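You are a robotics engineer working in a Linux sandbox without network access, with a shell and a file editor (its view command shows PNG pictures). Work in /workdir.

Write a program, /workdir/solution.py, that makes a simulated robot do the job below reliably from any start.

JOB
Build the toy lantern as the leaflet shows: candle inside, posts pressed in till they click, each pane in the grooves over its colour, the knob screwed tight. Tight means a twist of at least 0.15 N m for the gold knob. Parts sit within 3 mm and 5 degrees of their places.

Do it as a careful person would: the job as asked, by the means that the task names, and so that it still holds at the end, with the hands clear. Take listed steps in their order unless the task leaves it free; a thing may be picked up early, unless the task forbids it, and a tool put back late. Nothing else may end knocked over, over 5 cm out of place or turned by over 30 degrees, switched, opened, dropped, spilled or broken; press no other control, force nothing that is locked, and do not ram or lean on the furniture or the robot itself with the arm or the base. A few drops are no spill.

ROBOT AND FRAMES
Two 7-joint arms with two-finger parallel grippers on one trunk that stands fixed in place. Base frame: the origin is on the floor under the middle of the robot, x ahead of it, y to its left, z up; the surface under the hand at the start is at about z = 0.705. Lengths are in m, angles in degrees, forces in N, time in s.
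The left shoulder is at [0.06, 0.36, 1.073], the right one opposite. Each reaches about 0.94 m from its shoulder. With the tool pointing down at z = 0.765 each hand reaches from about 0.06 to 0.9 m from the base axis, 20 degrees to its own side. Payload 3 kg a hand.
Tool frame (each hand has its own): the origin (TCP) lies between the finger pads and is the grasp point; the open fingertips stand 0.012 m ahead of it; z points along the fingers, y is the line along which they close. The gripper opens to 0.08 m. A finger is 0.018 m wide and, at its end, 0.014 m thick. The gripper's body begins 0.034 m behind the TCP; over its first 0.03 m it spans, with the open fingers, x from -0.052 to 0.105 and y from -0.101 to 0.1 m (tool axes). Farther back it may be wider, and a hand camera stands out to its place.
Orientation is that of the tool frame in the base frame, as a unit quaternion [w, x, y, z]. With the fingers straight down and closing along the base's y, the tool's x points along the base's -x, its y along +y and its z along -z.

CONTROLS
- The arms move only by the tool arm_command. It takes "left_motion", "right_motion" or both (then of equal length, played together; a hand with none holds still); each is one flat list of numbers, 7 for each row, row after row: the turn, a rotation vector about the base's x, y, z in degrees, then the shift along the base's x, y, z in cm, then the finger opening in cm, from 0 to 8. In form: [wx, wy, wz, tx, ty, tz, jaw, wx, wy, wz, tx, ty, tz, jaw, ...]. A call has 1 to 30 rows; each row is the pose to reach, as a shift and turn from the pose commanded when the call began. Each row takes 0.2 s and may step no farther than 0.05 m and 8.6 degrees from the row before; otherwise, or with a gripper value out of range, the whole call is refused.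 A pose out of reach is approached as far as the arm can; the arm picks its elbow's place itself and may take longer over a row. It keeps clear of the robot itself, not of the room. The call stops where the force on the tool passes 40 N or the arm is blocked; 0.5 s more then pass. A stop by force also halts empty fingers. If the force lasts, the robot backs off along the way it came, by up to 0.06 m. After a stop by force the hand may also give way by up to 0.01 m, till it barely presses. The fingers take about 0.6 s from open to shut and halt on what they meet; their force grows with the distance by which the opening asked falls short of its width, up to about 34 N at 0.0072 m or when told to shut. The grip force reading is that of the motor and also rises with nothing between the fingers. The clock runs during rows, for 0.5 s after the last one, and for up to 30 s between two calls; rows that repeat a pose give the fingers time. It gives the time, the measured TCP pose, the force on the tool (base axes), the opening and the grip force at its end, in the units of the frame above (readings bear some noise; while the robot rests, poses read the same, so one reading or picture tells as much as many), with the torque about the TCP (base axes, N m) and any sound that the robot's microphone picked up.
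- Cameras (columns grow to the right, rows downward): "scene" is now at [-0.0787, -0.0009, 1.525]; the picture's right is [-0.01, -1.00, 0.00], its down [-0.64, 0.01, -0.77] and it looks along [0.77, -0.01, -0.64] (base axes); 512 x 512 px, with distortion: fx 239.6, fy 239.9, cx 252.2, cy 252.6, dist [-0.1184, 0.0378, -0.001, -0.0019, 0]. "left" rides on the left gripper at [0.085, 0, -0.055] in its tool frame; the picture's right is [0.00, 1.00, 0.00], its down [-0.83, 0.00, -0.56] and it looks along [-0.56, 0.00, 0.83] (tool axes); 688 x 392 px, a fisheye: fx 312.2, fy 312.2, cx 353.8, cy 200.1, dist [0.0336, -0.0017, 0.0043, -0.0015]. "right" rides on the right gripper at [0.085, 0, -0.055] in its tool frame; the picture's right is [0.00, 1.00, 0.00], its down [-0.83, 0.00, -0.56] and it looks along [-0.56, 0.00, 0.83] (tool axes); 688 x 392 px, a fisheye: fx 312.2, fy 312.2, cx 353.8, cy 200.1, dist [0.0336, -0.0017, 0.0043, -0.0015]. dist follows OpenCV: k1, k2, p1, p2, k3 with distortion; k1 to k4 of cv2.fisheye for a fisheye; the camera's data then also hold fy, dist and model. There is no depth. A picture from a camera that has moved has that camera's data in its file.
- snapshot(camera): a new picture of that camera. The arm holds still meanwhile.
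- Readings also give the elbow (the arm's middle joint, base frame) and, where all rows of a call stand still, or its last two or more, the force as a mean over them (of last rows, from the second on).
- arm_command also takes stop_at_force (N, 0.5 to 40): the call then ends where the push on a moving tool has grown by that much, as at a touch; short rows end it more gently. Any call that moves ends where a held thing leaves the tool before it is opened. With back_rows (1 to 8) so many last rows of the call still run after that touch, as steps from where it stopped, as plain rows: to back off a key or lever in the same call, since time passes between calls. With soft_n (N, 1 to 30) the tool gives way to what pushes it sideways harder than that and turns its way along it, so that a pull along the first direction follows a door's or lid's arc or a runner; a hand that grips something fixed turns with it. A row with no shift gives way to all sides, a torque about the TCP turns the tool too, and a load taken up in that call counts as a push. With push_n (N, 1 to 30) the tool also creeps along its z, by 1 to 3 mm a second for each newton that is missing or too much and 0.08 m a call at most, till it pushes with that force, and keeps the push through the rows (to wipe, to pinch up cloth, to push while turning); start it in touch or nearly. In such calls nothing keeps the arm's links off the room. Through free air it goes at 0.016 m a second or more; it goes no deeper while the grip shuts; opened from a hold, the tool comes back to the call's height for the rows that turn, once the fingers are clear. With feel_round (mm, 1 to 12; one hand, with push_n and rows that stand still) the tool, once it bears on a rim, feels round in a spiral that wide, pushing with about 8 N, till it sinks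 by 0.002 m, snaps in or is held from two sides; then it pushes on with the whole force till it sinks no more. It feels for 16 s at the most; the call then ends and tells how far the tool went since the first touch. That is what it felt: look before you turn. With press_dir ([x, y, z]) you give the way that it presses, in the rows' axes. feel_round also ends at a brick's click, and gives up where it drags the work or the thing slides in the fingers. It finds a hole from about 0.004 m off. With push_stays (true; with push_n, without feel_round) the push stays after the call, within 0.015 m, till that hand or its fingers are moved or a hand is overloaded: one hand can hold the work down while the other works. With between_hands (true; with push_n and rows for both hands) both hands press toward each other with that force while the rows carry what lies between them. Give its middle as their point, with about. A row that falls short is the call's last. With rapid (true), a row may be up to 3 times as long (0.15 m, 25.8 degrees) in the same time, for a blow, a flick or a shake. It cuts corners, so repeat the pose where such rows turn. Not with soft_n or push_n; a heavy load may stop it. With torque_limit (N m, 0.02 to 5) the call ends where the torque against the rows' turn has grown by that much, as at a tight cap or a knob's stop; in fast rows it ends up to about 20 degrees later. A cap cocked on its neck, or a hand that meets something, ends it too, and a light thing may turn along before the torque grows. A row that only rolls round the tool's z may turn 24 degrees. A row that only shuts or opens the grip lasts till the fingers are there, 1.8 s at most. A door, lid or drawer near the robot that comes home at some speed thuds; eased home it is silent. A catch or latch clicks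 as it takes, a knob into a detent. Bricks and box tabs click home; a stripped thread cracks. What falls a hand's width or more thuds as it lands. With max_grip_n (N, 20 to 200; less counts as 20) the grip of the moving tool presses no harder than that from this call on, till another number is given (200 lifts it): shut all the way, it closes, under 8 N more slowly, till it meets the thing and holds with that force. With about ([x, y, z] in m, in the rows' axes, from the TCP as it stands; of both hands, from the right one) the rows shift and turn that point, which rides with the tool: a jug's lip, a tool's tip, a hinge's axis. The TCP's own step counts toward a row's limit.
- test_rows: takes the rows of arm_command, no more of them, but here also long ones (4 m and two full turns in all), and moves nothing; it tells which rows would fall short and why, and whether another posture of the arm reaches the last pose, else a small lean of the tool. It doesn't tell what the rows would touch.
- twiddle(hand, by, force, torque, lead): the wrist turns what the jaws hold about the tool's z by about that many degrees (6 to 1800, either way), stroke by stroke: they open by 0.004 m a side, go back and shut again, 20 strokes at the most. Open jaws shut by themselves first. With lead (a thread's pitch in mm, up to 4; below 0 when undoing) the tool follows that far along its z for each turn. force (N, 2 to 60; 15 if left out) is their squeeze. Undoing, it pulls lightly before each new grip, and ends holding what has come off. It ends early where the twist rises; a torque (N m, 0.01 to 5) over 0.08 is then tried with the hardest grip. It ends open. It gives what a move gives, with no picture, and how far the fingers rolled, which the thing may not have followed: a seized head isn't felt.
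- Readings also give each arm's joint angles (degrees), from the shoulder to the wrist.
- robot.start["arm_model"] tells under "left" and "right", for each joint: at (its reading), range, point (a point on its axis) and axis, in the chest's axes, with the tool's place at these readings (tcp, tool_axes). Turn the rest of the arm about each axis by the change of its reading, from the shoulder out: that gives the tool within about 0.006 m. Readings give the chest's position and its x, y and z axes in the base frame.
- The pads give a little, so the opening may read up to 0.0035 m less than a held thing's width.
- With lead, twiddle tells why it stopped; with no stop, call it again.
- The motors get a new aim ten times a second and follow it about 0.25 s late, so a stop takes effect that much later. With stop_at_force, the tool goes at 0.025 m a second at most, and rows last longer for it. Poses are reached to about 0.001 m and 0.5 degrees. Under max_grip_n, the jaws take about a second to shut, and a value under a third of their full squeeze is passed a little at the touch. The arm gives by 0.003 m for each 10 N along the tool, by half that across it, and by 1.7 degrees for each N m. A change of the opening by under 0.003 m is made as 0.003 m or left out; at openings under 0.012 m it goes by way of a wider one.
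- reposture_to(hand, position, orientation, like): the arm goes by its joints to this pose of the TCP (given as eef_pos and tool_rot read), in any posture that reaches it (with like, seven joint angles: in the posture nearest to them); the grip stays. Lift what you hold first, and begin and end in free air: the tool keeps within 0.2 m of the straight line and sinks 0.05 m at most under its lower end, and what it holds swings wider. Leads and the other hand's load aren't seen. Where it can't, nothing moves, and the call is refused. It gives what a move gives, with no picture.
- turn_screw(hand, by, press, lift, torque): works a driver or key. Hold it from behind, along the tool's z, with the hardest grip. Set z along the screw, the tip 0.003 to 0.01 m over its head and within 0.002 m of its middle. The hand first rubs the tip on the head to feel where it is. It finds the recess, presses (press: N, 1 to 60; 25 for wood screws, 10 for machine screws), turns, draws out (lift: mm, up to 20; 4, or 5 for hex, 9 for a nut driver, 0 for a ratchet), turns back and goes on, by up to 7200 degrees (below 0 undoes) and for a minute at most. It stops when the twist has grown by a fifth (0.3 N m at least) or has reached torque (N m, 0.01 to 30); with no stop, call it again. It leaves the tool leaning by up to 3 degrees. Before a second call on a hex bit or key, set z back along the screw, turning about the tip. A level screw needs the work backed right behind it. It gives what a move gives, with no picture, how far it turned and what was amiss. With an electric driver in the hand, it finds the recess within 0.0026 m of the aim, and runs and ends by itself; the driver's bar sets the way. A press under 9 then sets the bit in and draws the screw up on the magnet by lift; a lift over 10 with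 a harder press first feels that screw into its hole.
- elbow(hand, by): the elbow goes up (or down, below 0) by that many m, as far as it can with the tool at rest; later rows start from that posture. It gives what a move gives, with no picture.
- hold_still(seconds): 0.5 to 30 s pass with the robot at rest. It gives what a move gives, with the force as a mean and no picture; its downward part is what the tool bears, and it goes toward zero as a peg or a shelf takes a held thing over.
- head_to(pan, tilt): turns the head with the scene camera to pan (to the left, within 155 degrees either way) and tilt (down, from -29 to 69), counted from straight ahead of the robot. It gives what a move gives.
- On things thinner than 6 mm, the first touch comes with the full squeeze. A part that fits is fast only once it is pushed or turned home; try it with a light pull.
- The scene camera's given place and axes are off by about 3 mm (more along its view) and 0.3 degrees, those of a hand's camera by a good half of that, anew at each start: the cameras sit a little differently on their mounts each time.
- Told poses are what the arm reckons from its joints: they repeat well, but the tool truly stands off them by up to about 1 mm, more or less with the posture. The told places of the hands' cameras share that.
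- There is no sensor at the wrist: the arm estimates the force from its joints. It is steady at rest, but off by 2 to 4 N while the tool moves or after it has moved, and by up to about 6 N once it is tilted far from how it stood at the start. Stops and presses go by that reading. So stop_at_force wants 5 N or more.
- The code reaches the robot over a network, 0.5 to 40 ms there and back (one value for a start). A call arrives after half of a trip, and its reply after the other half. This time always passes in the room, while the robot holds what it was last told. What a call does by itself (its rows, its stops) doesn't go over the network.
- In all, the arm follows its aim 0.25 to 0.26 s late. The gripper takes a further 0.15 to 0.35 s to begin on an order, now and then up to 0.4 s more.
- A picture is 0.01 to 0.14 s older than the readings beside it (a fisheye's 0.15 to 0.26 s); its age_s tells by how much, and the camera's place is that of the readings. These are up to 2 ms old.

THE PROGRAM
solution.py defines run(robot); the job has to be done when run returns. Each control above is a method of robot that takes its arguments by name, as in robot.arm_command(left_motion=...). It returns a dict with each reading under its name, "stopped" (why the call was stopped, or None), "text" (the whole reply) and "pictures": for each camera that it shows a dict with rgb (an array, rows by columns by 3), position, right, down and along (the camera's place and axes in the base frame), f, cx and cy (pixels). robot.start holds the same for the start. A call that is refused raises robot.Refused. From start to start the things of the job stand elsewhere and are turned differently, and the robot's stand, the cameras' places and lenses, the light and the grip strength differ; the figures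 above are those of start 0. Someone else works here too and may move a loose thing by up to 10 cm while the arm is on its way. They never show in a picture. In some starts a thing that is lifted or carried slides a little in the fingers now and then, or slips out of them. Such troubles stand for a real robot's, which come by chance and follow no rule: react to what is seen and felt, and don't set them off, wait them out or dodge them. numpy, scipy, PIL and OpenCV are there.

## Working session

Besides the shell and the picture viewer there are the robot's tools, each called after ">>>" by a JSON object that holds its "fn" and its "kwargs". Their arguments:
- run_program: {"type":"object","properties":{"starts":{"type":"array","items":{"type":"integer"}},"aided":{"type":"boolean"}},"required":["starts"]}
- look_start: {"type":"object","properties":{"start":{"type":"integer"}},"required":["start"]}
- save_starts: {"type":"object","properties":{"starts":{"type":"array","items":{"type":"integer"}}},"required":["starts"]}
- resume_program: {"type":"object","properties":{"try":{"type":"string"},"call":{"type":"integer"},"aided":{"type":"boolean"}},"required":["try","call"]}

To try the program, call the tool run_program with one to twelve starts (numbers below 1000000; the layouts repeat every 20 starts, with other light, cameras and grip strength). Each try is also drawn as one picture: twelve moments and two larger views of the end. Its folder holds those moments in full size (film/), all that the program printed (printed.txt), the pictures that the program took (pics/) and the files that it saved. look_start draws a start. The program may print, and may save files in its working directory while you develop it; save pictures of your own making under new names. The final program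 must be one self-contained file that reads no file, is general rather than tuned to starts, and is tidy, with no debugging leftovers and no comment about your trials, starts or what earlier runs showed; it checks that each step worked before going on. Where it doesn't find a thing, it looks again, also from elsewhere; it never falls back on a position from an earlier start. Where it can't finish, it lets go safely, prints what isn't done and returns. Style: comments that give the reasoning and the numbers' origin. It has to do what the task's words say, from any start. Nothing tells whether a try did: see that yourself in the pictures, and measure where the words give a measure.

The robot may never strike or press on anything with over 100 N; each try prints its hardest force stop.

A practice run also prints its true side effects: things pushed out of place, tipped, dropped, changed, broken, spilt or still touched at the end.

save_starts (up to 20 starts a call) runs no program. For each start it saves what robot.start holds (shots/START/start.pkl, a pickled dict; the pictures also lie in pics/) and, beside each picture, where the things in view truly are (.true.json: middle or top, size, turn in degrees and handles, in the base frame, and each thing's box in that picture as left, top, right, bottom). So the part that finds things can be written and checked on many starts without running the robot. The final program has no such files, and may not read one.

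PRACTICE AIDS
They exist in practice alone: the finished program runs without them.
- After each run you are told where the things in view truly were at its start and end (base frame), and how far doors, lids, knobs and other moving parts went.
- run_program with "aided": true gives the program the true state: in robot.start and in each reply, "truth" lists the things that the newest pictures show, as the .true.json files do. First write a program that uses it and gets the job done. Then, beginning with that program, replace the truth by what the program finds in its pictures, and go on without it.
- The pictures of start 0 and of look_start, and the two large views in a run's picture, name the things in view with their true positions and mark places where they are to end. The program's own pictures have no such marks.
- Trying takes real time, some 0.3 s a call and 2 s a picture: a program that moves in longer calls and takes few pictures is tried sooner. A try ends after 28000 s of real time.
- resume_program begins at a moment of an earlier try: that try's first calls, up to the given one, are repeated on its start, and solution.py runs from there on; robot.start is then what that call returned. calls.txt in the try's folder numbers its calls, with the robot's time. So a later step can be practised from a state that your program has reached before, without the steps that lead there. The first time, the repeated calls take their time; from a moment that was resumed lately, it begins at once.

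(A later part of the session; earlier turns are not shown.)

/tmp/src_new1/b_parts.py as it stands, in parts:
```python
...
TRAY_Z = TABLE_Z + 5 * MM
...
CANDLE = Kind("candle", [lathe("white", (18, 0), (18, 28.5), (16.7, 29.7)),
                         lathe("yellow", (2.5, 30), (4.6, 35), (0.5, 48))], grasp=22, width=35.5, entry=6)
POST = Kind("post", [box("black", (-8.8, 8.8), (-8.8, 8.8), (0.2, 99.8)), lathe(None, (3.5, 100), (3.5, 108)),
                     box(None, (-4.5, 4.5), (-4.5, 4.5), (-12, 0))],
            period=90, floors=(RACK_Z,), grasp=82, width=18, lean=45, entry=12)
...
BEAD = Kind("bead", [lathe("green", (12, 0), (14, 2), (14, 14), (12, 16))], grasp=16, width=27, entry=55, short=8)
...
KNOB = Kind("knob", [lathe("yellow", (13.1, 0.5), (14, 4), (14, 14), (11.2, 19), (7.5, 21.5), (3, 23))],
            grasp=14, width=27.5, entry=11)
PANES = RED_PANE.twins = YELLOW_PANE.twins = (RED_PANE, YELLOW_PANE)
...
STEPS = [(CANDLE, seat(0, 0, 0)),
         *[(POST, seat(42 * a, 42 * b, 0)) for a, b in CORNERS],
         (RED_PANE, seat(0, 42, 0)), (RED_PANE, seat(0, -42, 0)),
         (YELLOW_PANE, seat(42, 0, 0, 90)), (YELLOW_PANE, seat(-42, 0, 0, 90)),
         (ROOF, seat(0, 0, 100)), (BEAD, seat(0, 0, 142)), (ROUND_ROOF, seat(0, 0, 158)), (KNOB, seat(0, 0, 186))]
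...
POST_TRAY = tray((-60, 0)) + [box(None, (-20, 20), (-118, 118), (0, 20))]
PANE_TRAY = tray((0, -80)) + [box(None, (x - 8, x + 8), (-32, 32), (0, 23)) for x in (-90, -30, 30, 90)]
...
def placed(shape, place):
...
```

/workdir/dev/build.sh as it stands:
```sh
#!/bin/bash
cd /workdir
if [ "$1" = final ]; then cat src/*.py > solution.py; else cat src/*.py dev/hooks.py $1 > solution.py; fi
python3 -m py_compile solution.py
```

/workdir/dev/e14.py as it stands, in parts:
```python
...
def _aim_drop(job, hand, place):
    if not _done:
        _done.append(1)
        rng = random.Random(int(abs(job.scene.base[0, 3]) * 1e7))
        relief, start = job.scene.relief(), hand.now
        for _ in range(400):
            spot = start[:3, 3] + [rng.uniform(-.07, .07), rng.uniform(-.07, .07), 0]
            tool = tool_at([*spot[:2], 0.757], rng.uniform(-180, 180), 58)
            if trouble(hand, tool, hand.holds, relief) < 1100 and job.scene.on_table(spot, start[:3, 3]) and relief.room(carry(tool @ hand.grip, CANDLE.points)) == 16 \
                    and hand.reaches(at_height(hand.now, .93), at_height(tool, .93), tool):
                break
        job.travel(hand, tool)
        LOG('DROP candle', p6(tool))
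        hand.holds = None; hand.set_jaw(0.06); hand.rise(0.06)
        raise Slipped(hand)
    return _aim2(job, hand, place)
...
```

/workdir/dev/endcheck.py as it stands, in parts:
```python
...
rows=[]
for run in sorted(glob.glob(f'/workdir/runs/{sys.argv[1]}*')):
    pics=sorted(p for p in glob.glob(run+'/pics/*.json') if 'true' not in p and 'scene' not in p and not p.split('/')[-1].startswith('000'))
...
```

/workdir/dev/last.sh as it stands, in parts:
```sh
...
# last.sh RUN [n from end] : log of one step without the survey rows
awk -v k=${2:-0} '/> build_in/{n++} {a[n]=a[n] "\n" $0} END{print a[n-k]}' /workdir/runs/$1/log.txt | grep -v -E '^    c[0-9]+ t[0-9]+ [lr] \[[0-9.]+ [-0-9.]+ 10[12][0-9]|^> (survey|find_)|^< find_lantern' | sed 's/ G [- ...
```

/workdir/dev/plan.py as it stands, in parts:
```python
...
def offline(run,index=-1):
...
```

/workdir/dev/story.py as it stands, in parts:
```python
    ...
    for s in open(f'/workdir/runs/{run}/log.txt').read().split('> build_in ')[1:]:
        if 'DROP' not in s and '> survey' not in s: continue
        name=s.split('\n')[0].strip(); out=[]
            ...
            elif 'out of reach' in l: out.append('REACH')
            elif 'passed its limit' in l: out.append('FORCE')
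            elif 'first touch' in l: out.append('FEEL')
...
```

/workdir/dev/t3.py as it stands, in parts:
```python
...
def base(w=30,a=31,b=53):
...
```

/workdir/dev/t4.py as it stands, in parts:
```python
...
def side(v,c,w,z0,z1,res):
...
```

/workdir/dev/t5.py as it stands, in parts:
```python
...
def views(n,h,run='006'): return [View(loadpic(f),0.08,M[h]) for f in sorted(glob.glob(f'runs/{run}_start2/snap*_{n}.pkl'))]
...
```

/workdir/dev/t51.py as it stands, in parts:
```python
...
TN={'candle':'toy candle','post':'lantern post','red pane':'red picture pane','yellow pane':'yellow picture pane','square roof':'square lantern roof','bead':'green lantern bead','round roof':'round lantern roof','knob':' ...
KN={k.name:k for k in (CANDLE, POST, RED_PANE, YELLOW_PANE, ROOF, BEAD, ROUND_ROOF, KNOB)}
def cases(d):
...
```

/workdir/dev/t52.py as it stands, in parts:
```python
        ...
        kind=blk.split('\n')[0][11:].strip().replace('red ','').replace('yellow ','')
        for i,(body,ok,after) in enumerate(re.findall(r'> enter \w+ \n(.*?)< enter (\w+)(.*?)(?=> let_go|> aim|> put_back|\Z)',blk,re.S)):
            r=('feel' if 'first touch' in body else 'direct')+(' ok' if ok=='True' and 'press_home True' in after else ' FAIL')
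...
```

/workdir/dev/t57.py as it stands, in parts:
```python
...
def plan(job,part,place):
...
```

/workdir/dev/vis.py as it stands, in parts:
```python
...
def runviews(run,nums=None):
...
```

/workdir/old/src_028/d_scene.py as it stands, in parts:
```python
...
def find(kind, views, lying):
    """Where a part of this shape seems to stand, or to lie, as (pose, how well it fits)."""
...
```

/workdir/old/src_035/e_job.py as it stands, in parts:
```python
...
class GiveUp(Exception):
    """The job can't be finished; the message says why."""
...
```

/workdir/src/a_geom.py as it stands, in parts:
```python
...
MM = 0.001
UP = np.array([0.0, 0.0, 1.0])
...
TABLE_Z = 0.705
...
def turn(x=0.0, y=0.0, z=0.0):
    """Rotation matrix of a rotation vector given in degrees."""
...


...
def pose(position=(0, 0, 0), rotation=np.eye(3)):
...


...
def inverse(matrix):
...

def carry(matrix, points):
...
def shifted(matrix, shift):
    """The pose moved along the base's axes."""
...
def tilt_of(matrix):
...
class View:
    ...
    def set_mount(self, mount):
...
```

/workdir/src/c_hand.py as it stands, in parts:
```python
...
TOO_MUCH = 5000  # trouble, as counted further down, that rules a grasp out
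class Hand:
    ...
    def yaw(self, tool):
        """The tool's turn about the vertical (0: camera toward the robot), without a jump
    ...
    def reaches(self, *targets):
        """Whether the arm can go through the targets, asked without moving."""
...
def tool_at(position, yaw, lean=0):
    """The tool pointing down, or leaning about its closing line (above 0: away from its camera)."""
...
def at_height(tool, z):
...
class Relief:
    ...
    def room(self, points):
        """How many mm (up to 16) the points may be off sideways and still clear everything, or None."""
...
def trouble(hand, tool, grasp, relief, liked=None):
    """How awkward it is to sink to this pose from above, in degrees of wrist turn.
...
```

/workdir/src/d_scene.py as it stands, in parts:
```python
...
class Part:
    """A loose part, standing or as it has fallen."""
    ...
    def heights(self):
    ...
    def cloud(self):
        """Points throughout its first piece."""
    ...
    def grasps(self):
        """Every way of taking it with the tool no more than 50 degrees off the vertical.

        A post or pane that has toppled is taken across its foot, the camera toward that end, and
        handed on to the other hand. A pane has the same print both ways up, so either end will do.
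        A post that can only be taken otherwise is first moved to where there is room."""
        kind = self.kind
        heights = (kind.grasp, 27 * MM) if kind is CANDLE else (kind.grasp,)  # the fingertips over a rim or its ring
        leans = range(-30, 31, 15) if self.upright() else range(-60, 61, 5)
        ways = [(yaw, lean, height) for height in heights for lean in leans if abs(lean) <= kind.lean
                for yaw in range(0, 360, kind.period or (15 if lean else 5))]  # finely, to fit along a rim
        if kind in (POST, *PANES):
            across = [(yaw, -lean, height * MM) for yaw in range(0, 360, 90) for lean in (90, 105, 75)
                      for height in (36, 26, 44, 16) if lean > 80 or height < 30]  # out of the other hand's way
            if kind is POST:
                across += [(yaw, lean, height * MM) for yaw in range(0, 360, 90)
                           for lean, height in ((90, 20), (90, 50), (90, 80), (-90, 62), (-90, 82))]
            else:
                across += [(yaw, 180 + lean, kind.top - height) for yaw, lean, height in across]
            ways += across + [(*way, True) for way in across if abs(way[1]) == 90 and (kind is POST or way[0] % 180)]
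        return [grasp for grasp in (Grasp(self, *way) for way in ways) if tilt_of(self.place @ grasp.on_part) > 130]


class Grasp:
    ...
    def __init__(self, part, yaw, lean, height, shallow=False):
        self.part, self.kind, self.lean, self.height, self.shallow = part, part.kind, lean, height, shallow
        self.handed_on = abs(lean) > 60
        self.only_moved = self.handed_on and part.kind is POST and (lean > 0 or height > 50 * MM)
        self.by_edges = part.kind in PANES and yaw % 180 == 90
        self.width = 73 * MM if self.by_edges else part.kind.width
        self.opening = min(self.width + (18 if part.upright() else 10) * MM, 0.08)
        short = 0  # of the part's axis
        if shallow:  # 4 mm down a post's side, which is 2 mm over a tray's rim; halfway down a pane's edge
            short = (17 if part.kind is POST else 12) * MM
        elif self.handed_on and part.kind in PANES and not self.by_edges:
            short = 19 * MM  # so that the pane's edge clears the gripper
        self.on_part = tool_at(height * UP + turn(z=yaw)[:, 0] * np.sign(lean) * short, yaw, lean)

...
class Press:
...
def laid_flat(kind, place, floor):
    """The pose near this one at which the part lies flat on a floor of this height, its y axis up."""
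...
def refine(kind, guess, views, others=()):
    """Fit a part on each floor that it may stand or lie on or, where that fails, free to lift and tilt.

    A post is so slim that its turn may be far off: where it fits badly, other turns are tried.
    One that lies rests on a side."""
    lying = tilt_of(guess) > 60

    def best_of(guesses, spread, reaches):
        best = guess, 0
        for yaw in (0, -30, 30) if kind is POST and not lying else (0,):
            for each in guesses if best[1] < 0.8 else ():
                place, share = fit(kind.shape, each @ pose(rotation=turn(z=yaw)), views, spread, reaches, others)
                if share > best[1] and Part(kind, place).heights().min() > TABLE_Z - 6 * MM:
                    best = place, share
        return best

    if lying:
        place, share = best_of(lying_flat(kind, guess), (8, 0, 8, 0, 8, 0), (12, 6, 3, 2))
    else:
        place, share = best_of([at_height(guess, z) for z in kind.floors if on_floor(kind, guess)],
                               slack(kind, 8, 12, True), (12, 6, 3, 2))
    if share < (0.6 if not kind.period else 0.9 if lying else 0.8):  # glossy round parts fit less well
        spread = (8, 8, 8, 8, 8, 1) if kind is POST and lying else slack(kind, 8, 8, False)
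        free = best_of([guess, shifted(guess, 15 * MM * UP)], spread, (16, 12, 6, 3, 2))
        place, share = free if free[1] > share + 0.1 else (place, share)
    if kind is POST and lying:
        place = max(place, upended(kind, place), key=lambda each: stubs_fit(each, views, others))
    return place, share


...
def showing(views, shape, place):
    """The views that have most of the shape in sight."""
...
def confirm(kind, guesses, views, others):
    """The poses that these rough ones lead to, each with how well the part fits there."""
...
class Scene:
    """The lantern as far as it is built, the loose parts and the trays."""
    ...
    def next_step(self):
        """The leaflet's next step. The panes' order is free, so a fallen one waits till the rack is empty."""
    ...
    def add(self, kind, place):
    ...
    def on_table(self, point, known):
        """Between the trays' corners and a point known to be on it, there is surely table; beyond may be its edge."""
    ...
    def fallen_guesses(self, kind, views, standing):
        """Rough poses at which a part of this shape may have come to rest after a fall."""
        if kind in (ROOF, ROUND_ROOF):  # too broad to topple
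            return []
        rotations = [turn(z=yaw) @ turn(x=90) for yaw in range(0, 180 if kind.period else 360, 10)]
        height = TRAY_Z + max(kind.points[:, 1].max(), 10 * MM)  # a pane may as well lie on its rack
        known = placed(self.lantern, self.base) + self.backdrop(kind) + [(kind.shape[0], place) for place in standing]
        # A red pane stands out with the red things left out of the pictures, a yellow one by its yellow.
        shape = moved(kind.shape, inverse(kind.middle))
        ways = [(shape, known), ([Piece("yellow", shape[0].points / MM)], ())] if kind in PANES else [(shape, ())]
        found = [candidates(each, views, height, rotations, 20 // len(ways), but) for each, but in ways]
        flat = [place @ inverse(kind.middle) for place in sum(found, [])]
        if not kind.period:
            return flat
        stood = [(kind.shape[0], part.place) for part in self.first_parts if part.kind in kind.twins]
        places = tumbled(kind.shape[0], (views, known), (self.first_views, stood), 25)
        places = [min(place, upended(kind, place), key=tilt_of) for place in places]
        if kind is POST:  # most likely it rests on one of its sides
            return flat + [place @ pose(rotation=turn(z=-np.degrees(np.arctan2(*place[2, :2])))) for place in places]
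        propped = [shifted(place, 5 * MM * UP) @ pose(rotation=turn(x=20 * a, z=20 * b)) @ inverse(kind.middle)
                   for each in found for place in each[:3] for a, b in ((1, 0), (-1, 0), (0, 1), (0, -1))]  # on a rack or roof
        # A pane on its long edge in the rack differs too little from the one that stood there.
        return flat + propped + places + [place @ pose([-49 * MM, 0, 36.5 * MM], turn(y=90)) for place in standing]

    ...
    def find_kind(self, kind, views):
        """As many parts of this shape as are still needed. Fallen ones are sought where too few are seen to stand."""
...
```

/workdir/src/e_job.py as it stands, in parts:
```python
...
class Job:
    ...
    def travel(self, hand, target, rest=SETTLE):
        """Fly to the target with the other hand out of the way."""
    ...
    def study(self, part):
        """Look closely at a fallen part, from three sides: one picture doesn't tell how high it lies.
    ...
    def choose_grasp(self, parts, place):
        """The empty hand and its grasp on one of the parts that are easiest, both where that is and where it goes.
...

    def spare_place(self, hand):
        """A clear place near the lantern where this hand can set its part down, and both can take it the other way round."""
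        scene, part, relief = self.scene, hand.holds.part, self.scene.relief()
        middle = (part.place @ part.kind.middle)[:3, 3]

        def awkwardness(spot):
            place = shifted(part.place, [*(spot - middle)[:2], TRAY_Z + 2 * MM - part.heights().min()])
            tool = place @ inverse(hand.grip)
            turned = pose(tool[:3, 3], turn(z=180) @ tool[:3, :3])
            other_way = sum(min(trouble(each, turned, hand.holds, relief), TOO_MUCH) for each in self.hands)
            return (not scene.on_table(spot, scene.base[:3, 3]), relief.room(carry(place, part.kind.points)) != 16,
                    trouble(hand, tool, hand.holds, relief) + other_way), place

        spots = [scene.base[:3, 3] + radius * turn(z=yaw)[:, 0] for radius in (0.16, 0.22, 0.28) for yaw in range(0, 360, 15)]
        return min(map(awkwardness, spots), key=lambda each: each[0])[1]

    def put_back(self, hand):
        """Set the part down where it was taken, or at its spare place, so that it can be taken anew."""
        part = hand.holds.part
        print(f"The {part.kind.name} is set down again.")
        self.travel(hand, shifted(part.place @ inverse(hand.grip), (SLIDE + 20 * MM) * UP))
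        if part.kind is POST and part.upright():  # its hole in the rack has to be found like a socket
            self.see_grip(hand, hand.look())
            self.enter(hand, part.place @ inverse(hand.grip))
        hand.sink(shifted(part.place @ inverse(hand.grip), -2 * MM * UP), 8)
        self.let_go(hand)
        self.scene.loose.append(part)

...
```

```bash
cd /workdir && python3 - <<'EOF'
p='src/d_scene.py'; s=open(p).read()
def rep(old,new):
    global s
    assert s.count(old)==1, old
    s=s.replace(old,new)
rep('''        if not kind.period:
            return flat
''','''        if not kind.period:  # head down, a candle rests on its flame at 132 degrees, a knob on its shoulder at 121
            return flat + [place @ pose(rotation=turn(x=tilt - 90)) @ inverse(kind.middle)
                           for place in found[0][:4] for tilt in (127, -127)]
''')
rep('''    if share < (0.6 if not kind.period else 0.9 if lying else 0.8):  # glossy round parts fit less well
''','''    if share < (0.9 if lying else 0.8 if kind.period else 0.6):  # glossy round parts fit less well
''')
rep('''        A post that can only be taken otherwise is first moved to where there is room."""
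''','''        A post that can only be taken otherwise is first moved to where there is room.
        So is a small round part, and stood up there, if it can only be taken across its middle."""
''')
rep('''            ways += across + [(*way, True) for way in across if abs(way[1]) == 90 and (kind is POST or way[0] % 180)]
''','''            ways += across + [(*way, True) for way in across if abs(way[1]) == 90 and (kind is POST or way[0] % 180)]
        elif kind in (CANDLE, BEAD, KNOB):
            ways += [(yaw, lean, kind.middle[2, 3]) for yaw in range(0, 360, 15) for lean in (75, 90)]
''')
rep('''        self.only_moved = self.handed_on and part.kind is POST and (lean > 0 or height > 50 * MM)
''','''        self.only_moved = self.handed_on and part.kind not in PANES and (lean > 0 or height > 50 * MM)
''')
open(p,'w').write(s)
p='src/e_job.py'; s=open(p).read()
old=s[s.index('    def spare_place(self, hand):'):s.index('    def put_back(self, hand):')]
new='''    def spare_place(self, hand):
        """A clear place near the lantern where this hand can set its part down, and both can take it from above.

        A round part is let go with the tool leaning 50 degrees. It is then 40 degrees off the vertical at most,
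        and as it is wider than tall it tips onto its foot."""
        scene, part, relief = self.scene, hand.holds.part, self.scene.relief()
        turns = [part.place] if part.kind.period else [tool_at(UP, yaw, 50) @ hand.grip for yaw in range(0, 360, 30)]

        def awkwardness(spot, place):
            middle = (place @ part.kind.middle)[:3, 3]
            place = shifted(place, [*(spot - middle)[:2], TRAY_Z + 2 * MM - Part(part.kind, place).heights().min()])
            tool = place @ inverse(hand.grip)
            turned = tool_at(tool[:3, 3], hand.yaw(tool) + 180)
            other_way = sum(min(trouble(each, turned, hand.holds, relief), TOO_MUCH) for each in self.hands)
            return (not scene.on_table(spot, scene.base[:3, 3]), relief.room(carry(place, part.kind.points)) != 16,
                    trouble(hand, tool, hand.holds, relief) + other_way), place

        spots = [scene.base[:3, 3] + radius * turn(z=yaw)[:, 0] for radius in (0.16, 0.22, 0.28) for yaw in range(0, 360, 15)]
        return min(itertools.starmap(awkwardness, itertools.product(spots, turns)), key=lambda each: each[0])[1]

'''
rep(old,new)
open(p,'w').write(s)
EOF
(FALLEN=1 SRC=/workdir/old/src_062 python3 dev/t51.py 067_start619 067_start620 067_start624 067_start621 044_start524 > /tmp/old.txt 2>&1 &) ; FALLEN=1 timeout 560 python3 dev/t51.py 067_start619 067_start620 067_start624 067_start621 044_start524 > /tmp/new.txt 2>&1; cut -c1-170 /tmp/old.txt; echo; cut -c1-170 /tmp/new.txt
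```

```text
067_start619 v17-24 built 0 38s MISSED toy candle [0.486, -0.024, 0.722] tilt 132
067_start619 v24-32 built 0 37s MISSED toy candle [0.486, -0.024, 0.722] tilt 132
067_start619 v44-51 built 0 44s MISSED toy candle [0.486, -0.032, 0.722] tilt 132
067_start619 v51-59 built 0 42s MISSED toy candle [0.486, -0.032, 0.722] tilt 132
067_start619 v71-78 built 0 80s MISSED toy candle [0.484, -0.02, 0.722] tilt 132
067_start620 v17-24 built 0 58s MISSED toy candle [0.485, 0.087, 0.722] tilt 132

067_start619 v17-24 built 0 39s MISSED toy candle [0.486, -0.024, 0.722] tilt 132
067_start619 v24-32 built 0 39s MISSED toy candle [0.486, -0.024, 0.722] tilt 132
067_start619 v44-51 built 0 48s MISSED toy candle [0.486, -0.032, 0.722] tilt 132
067_start619 v51-59 built 0 44s MISSED toy candle [0.486, -0.032, 0.722] tilt 132
```

```bash
cd /workdir && pkill -f t51.py; cat > dev/t64.py <<'EOF'
import sys
sys.argv=[sys.argv[0]]+sys.argv[1:]
src=open('/workdir/dev/t51.py').read().split("if __name__")[0]; exec(src)
def setup(run):
    d='/workdir/runs/'+run; views,cs=cases(d); f=f'/tmp/{run}.pkl'
    M={v[1]:v[3] for v in views}
    fv=list(runviews(d,range(1,9)).values()); [v.set_mount(np.array(M[views[i][1]])) for i,v in enumerate(fv)]
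    st0=pickle.loads(base64.b64decode([l.split() for l in open(d+'/states.txt')][0][2]))
    for ns,T,st in cs:
        sc=Scene(); sc.first_views=fv; sc.first_parts=[Part(KN[n],p) for n,p in st0['loose']]; sc.base=st['base']
        sc.trays={k: placed((PANE_TRAY, POST_TRAY)[k], v) for k, v in st['trays'].items()}
        for i in (range(st['built']) if isinstance(st['built'],int) else st['built']): sc.add(*STEPS[i])
        sc.loose=[Part(KN[n],p) for n,p in st['loose']]
        yield d,ns,T,sc
def centre(kind,p): return carry(p,(kind.points.min(0)+kind.points.max(0))/2)
if __name__=='__main__':
  kind=KN[sys.argv[1]]; verbose=os.environ.get('V')
  for run in sys.argv[2:]:
    for n,(d,ns,T,sc) in enumerate(setup(run)):
        o=[o for o in T if o[0]==TN[kind.name]]
        if not o or o[-1][3]<10 or n>=int(os.environ.get('N',4)): continue
        o=o[-1]; V=list(runviews(d,ns).values()); t0=time.time()
        if verbose:
            G=sc.fallen_guesses(kind,V,[]); others=sum(sc.trays.values(),[])
            for i,g in enumerate(G):
                if np.linalg.norm(centre(kind,g)-o[1])<.03:
                    (p,sh),=confirm(kind,[g],V,others)
                    print('  guess',i,np.round(centre(kind,g)*1e3),np.round(g[:3,2],2),'->',np.round(centre(kind,p)*1e3),np.round(p[:3,2],2),round(sh,2),len(showing(V,kind.shape,g)))
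        P=sc.find_kind(kind,V)
        print(run,ns[0],'truth',o[1],o[3],[(np.round(centre(kind,p.place)*1e3),round(tilt_of(p.place))) for p in P],f'{time.time()-t0:.0f}s',flush=True)
EOF
V=1 N=3 python3 dev/t64.py candle 067_start619
```

```text
  guess 6 [485. -34. 728.] [-0.77 -0.64  0.  ] -> [487. -31. 728.] [-0.72 -0.69  0.  ] 0.54 6
067_start619 17 truth [0.486, -0.024, 0.722] 132 [] 14s
  guess 8 [485. -34. 728.] [-0.77 -0.64  0.  ] -> [486. -27. 723.] [-0.8  -0.41 -0.44] 0.67 8
067_start619 24 truth [0.486, -0.024, 0.722] 132 [] 14s
  guess 4 [483. -26. 728.] [-0.98 -0.17  0.  ] -> [486. -25. 721.] [-0.74 -0.16 -0.65] 0.9 9
067_start619 32 truth [0.486, -0.024, 0.722] 132 [(array([486., -25., 721.]), 130)] 16s
```

```bash
cd /workdir && python3 - <<'EOF'
p='src/d_scene.py'; s=open(p).read()
def rep(old,new):
    global s
    assert s.count(old)==1, old
    s=s.replace(old,new)
rep('''        if not kind.period:  # head down, a candle rests on its flame at 132 degrees, a knob on its shoulder at 121
            return flat + [place @ pose(rotation=turn(x=tilt - 90)) @ inverse(kind.middle)
                           for place in found[0][:4] for tilt in (127, -127)]
''','''        if not kind.period:
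            return flat
''')
rep('''        free = best_of([guess, shifted(guess, 15 * MM * UP)], spread, (16, 12, 6, 3, 2))
''','''        starts = [guess, shifted(guess, 15 * MM * UP)]
        if lying and not kind.period:  # head down, a candle rests on its flame at 132 degrees, a knob on its shoulder at 121
            starts += [laid_flat(kind, guess, TABLE_Z) @ kind.middle @ pose(rotation=turn(y=yaw) @ turn(x=37))
                       @ inverse(kind.middle) for yaw in (0, -30, 30)]
        free = best_of(starts, spread, (16, 12, 6, 3, 2))
''')
open(p,'w').write(s)
EOF
(V=1 N=7 python3 dev/t64.py candle 067_start620 > /tmp/a.txt 2>&1 &); V=1 N=7 python3 dev/t64.py candle 067_start619; sleep 5; cat /tmp/a.txt
```

```text
  guess 6 [485. -34. 728.] [-0.77 -0.64  0.  ] -> [487. -25. 721.] [-0.73 -0.17 -0.66] 0.87 6
067_start619 17 truth [0.486, -0.024, 0.722] 132 [(array([487., -25., 721.]), 131)] 15s
  guess 8 [485. -34. 728.] [-0.77 -0.64  0.  ] -> [487. -25. 721.] [-0.72 -0.15 -0.67] 0.88 8
067_start619 24 truth [0.486, -0.024, 0.722] 132 [(array([487., -25., 721.]), 132)] 15s
  guess 4 [483. -26. 728.] [-0.98 -0.17  0.  ] -> [487. -25. 721.] [-0.72 -0.17 -0.67] 0.9 9
067_start619 32 truth [0.486, -0.024, 0.722] 132 [(array([487., -25., 721.]), 132)] 19s
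  guess 5 [489. -45. 728.] [-0.34 -0.94  0.  ] -> [486. -34. 721.] [-0.71  0.18 -0.68] 0.84 4
067_start619 44 truth [0.486, -0.032, 0.722] 132 [(array([486., -34., 721.]), 133)] 17s
  guess 8 [484. -41. 728.] [-0.87 -0.5   0.  ] -> [486. -34. 720.] [-0.71  0.2  -0.67] 0.89 7
067_start619 51 truth [0.486, -0.032, 0.722] 132 [(array([486., -34., 720.]), 132)] 15s
  guess 3 [483. -34. 728.] [-0.98  0.17  0.  ] -> [486. -34. 721.] [-0.71  0.2  -0.68] 0.9 9
067_start619 59 truth [0.486, -0.032, 0.722] 132 [(array([486., -34., 721.]), 133)] 17s
  guess 1 [483. -28. 728.] [-0.5  -0.87  0.  ] -> [484. -21. 721.] [-0.65 -0.32 -0.69] 0.87 4
067_start619 71 truth [0.484, -0.02, 0.722] 132 [(array([484., -21., 721.]), 133)] 18s
  guess 2 [483.  92. 728.] [-0.5   0.87  0.  ] -> [485.  87. 722.] [-0.54  0.49 -0.69] 0.9 6
067_start620 17 truth [0.485, 0.087, 0.722] 132 [(array([485.,  87., 722.]), 134)] 17s
  guess 2 [483.  96. 728.] [-0.5   0.87  0.  ] -> [485.  87. 722.] [-0.53  0.48 -0.7 ] 0.9 7
067_start620 24 truth [0.485, 0.087, 0.722] 132 [(array([485.,  87., 722.]), 134)] 19s
  guess 1 [483.  92. 728.] [-0.5   0.87  0.  ] -> [485.  87. 722.] [-0.55  0.49 -0.68] 0.9 9
067_start620 32 truth [0.485, 0.087, 0.722] 132 [(array([485.,  87., 722.]), 132)] 19s
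  guess 4 [435. 124. 728.] [-0.5   0.87  0.  ] -> [435. 119. 721.] [-0.55  0.49 -0.67] 0.9 4
067_start620 44 truth [0.435, 0.119, 0.721] 131 [(array([435., 119., 721.]), 132)] 17s
  guess 2 [435. 124. 728.] [-0.5   0.87  0.  ] -> [434. 119. 722.] [-0.53  0.5  -0.69] 0.9 5
067_start620 51 truth [0.435, 0.119, 0.721] 131 [(array([434., 119., 722.]), 134)] 17s
  guess 1 [435. 124. 728.] [-0.5   0.87  0.  ] -> [434. 119. 722.] [-0.53  0.5  -0.68] 0.9 6
067_start620 59 truth [0.435, 0.119, 0.721] 131 [(array([434., 119., 722.]), 133)] 19s
```

```bash
cd /workdir && (N=2 python3 dev/t64.py knob 044_start524 > /tmp/a.txt 2>&1 &); N=2 python3 dev/t64.py candle 067_start617 067_start618 067_start621 067_start622 067_start624; cat /tmp/a.txt | cut -c1-200 | tail -4
cat > dev/t65.py <<'EOF'
exec(open('/workdir/dev/plan.py').read())
import time,sys
rng=np.random.default_rng(1)
for run,kind in (('067_start619',CANDLE),('067_start624',CANDLE),('067_start616',CANDLE),('057_start560',KNOB),('057_start567',KNOB)):
    for tilt in (90,90,132 if kind is CANDLE else 121):
        job=offline(run); s=job.scene
        old=[p for p in s.loose if p.kind is kind][0]; s.loose.remove(old); rel=s.relief()
        for _ in range(100):
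            p=pose([*(old.place[:2,3]+rng.uniform(-.05,.05,2)),0],turn(z=rng.uniform(0,360))@turn(x=tilt))
            part=Part(kind,p); part.place=shifted(p,(old.place[2,3]-part.heights().min())*UP)
            if s.relief(part).room(part.cloud()+7*MM*UP) is not None: break
        s.loose.append(part); place=s.next_step()[1]; t0=time.time()
        h,g=job.choose_grasp([part],place)
        if not g: print(run,kind.name,tilt,'no grasp'); continue
        msg=f'{run} {kind.name} {tilt} {h.name} lean {g.lean} pick tilt {180-tilt_of(g.tool()):.0f} trouble {trouble(h,g.tool(),g,s.relief(part)):.0f} {time.time()-t0:.1f}s'
        if g.only_moved:
            s.loose.remove(part); h.holds,h.grip=g,inverse(g.tool())@part.place; t0=time.time()
            sp=job.spare_place(h); tool=sp@inverse(h.grip)
            msg+=f' -> spare {np.round(sp[:3,3]*1e3)} tilt {tilt_of(sp):.0f} tool z {tool[2,3]*1e3:.0f} yaw {h.yaw(tool):.0f} trouble {trouble(h,tool,g,s.relief()):.0f} {time.time()-t0:.1f}s'
        print(msg,flush=True)
EOF
python3 dev/t65.py
```

```text
067_start617 17 truth [0.462, 0.129, 0.728] 91 [(array([462., 129., 728.]), 90)] 14s
067_start617 28 truth [0.441, 0.21, 0.727] 91 [(array([440., 210., 728.]), 90)] 20s
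067_start618 17 truth [0.52, 0.062, 0.727] 91 [(array([521.,  61., 728.]), 90)] 26s
067_start621 17 truth [0.537, -0.091, 0.723] 91 [(array([538., -90., 723.]), 90)] 24s
067_start621 28 truth [0.526, -0.085, 0.723] 91 [(array([528., -84., 723.]), 90)] 26s
067_start622 17 truth [0.482, -0.108, 0.723] 91 [(array([ 480., -107.,  723.]), 90)] 22s
067_start622 28 truth [0.466, -0.12, 0.722] 91 [(array([ 464., -119.,  723.]), 90)] 21s
067_start624 17 truth [0.578, 0.329, 0.728] 91 [(array([578., 330., 728.]), 90)] 18s
067_start624 28 truth [0.59, 0.282, 0.728] 91 [(array([590., 282., 728.]), 90)] 16s
044_start524 91 truth [0.74, -0.29, 0.719] 121 [(array([ 743., -290.,  719.]), 90)] 8s
067_start619 candle 90 left lean 90 pick tilt 0 trouble 193 0.8s -> spare [569.  -1. 724.] tilt 40 tool z 735 yaw -150 trouble 750 1.7s
067_start619 candle 90 left lean 90 pick tilt 30 trouble 392 0.8s -> spare [594.  32. 724.] tilt 40 tool z 744 yaw -150 trouble 750 1.6s
067_start619 candle 132 no grasp
067_start624 candle 90 no grasp
067_start624 candle 90 left lean 90 pick tilt 15 trouble 186 0.8s -> spare [499. -75. 724.] tilt 40 tool z 738 yaw -150 trouble 750 1.8s
067_start624 candle 132 no grasp
067_start616 candle 90 right lean 55 pick tilt 38 trouble 1970 0.8s
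067_start616 candle 90 left lean -45 pick tilt 45 trouble 3634 0.8s
067_start616 candle 132 no grasp
057_start560 knob 90 left lean 60 pick tilt 30 trouble 402 0.4s
057_start560 knob 90 left lean 90 pick tilt 0 trouble 26 0.4s -> spare [497.  91. 720.] tilt 40 tool z 729 yaw -150 trouble 750 1.8s
057_start560 knob 121 left lean 90 pick tilt 31 trouble 462 0.1s -> spare [497.  91. 720.] tilt 40 tool z 729 yaw -150 trouble 750 1.7s
057_start567 knob 90 right lean 90 pick tilt 0 trouble 13 0.4s -> spare [361. -27. 720.] tilt 40 tool z 729 yaw 150 trouble 750 1.7s
057_start567 knob 90 right lean 60 pick tilt 30 trouble 408 0.4s
057_start567 knob 121 no grasp
```

```bash
cd /workdir && python3 - <<'EOF'
p='src/d_scene.py'; s=open(p).read()
def rep(old,new):
    global s
    assert s.count(old)==1, old
    s=s.replace(old,new)
rep("for lean in (75, 90)]","for lean in (75, 90, 105, 120)]")
open(p,'w').write(s)
p='src/e_job.py'; s=open(p).read()
rep('''        A round part is let go with the tool leaning 50 degrees. It is then 40 degrees off the vertical at most,
        and as it is wider than tall it tips onto its foot."""''','''        A round part is let go with the tool leaning 50 degrees. Being wider than tall, one that lay on its side
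        then tips onto its foot; one that lay head down at least onto its side."""''')
open(p,'w').write(s)
p='dev/e14.py'; s=open(p).read()
old=s[s.index("        for _ in range(400):"):s.index("        job.travel(hand, tool)")]
rep(old,'''        for n in range(3000):
            r = .05 + n * 1e-4
            spot = start[:3, 3] + [rng.uniform(-r, r), rng.uniform(-r, r), 0]
            tool = tool_at([*spot[:2], 0.75], rng.uniform(-180, 180), 58)
            if trouble(hand, tool, hand.holds, relief) < 1100 and job.scene.on_table(spot, start[:3, 3]) and relief.room(carry(tool @ hand.grip, CANDLE.points)) == 16 \\
                    and spot[0] > job.scene.base[0, 3] - 0.17 and hand.reaches(at_height(hand.now, .93), at_height(tool, .93), tool):
                break
        else:
            raise GiveUp('dev: no place to tip it')
''')
open(p,'w').write(s)
EOF
python3 dev/t65.py | grep -v " 90 [lr]"; dev/build.sh dev/e14.py
cat > dev/short.py <<'EOF'
# short.py PREFIX: recovery story of candle-only runs
import sys,glob,re
for d in sorted(glob.glob(f'/workdir/runs/{sys.argv[1]}*')):
    s=open(d+'/log.txt').read(); s=s[s.find('DROP'):]; out=[]
    for l in s.split('\n'):
        if m:=re.match(r'   refine (\w+) \[\d+, \d+, \d+\] \[(\S+) (\S+) \S+ (\S+) (\S+)',l): out.append(f'study({float(m[2]):.0f},{float(m[3]):.0f},{"head" if abs(float(m[4]))+abs(float(m[5]))>30 else "flat"})')
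        elif m:=re.match(r'   grasp (\w)\w+ lean (\S+) .* tilt (\d+)',l): out.append(f'{m[1]}L{m[2]}/{m[3]}')
        elif l.startswith(('> drag_clear','> put_back','> survey')): out.append(l.split()[1][:6])
        elif l.startswith(('< grip','< enter','< inspect')): out.append(l[2:].strip().replace(' ','='))
        elif 'NOREACH' in l: out.append('NOREACH')
        elif 'passed its limit' in l: out.append('40N')
    print(d[-3:],' '.join(out))
EOF
```

```text
067_start619 candle 132 left lean 120 pick tilt 12 trouble 178 0.2s -> spare [565.  -3. 729.] tilt 70 tool z 734 yaw -150 trouble 750 1.7s
067_start624 candle 132 left lean 120 pick tilt 17 trouble 683 0.2s -> spare [495. -77. 729.] tilt 70 tool z 734 yaw -150 trouble 750 1.8s
067_start616 candle 132 no grasp
057_start560 knob 121 left lean 120 pick tilt 1 trouble 54 0.2s -> spare [494.  89. 724.] tilt 70 tool z 729 yaw -150 trouble 750 1.8s
057_start567 knob 121 no grasp
```

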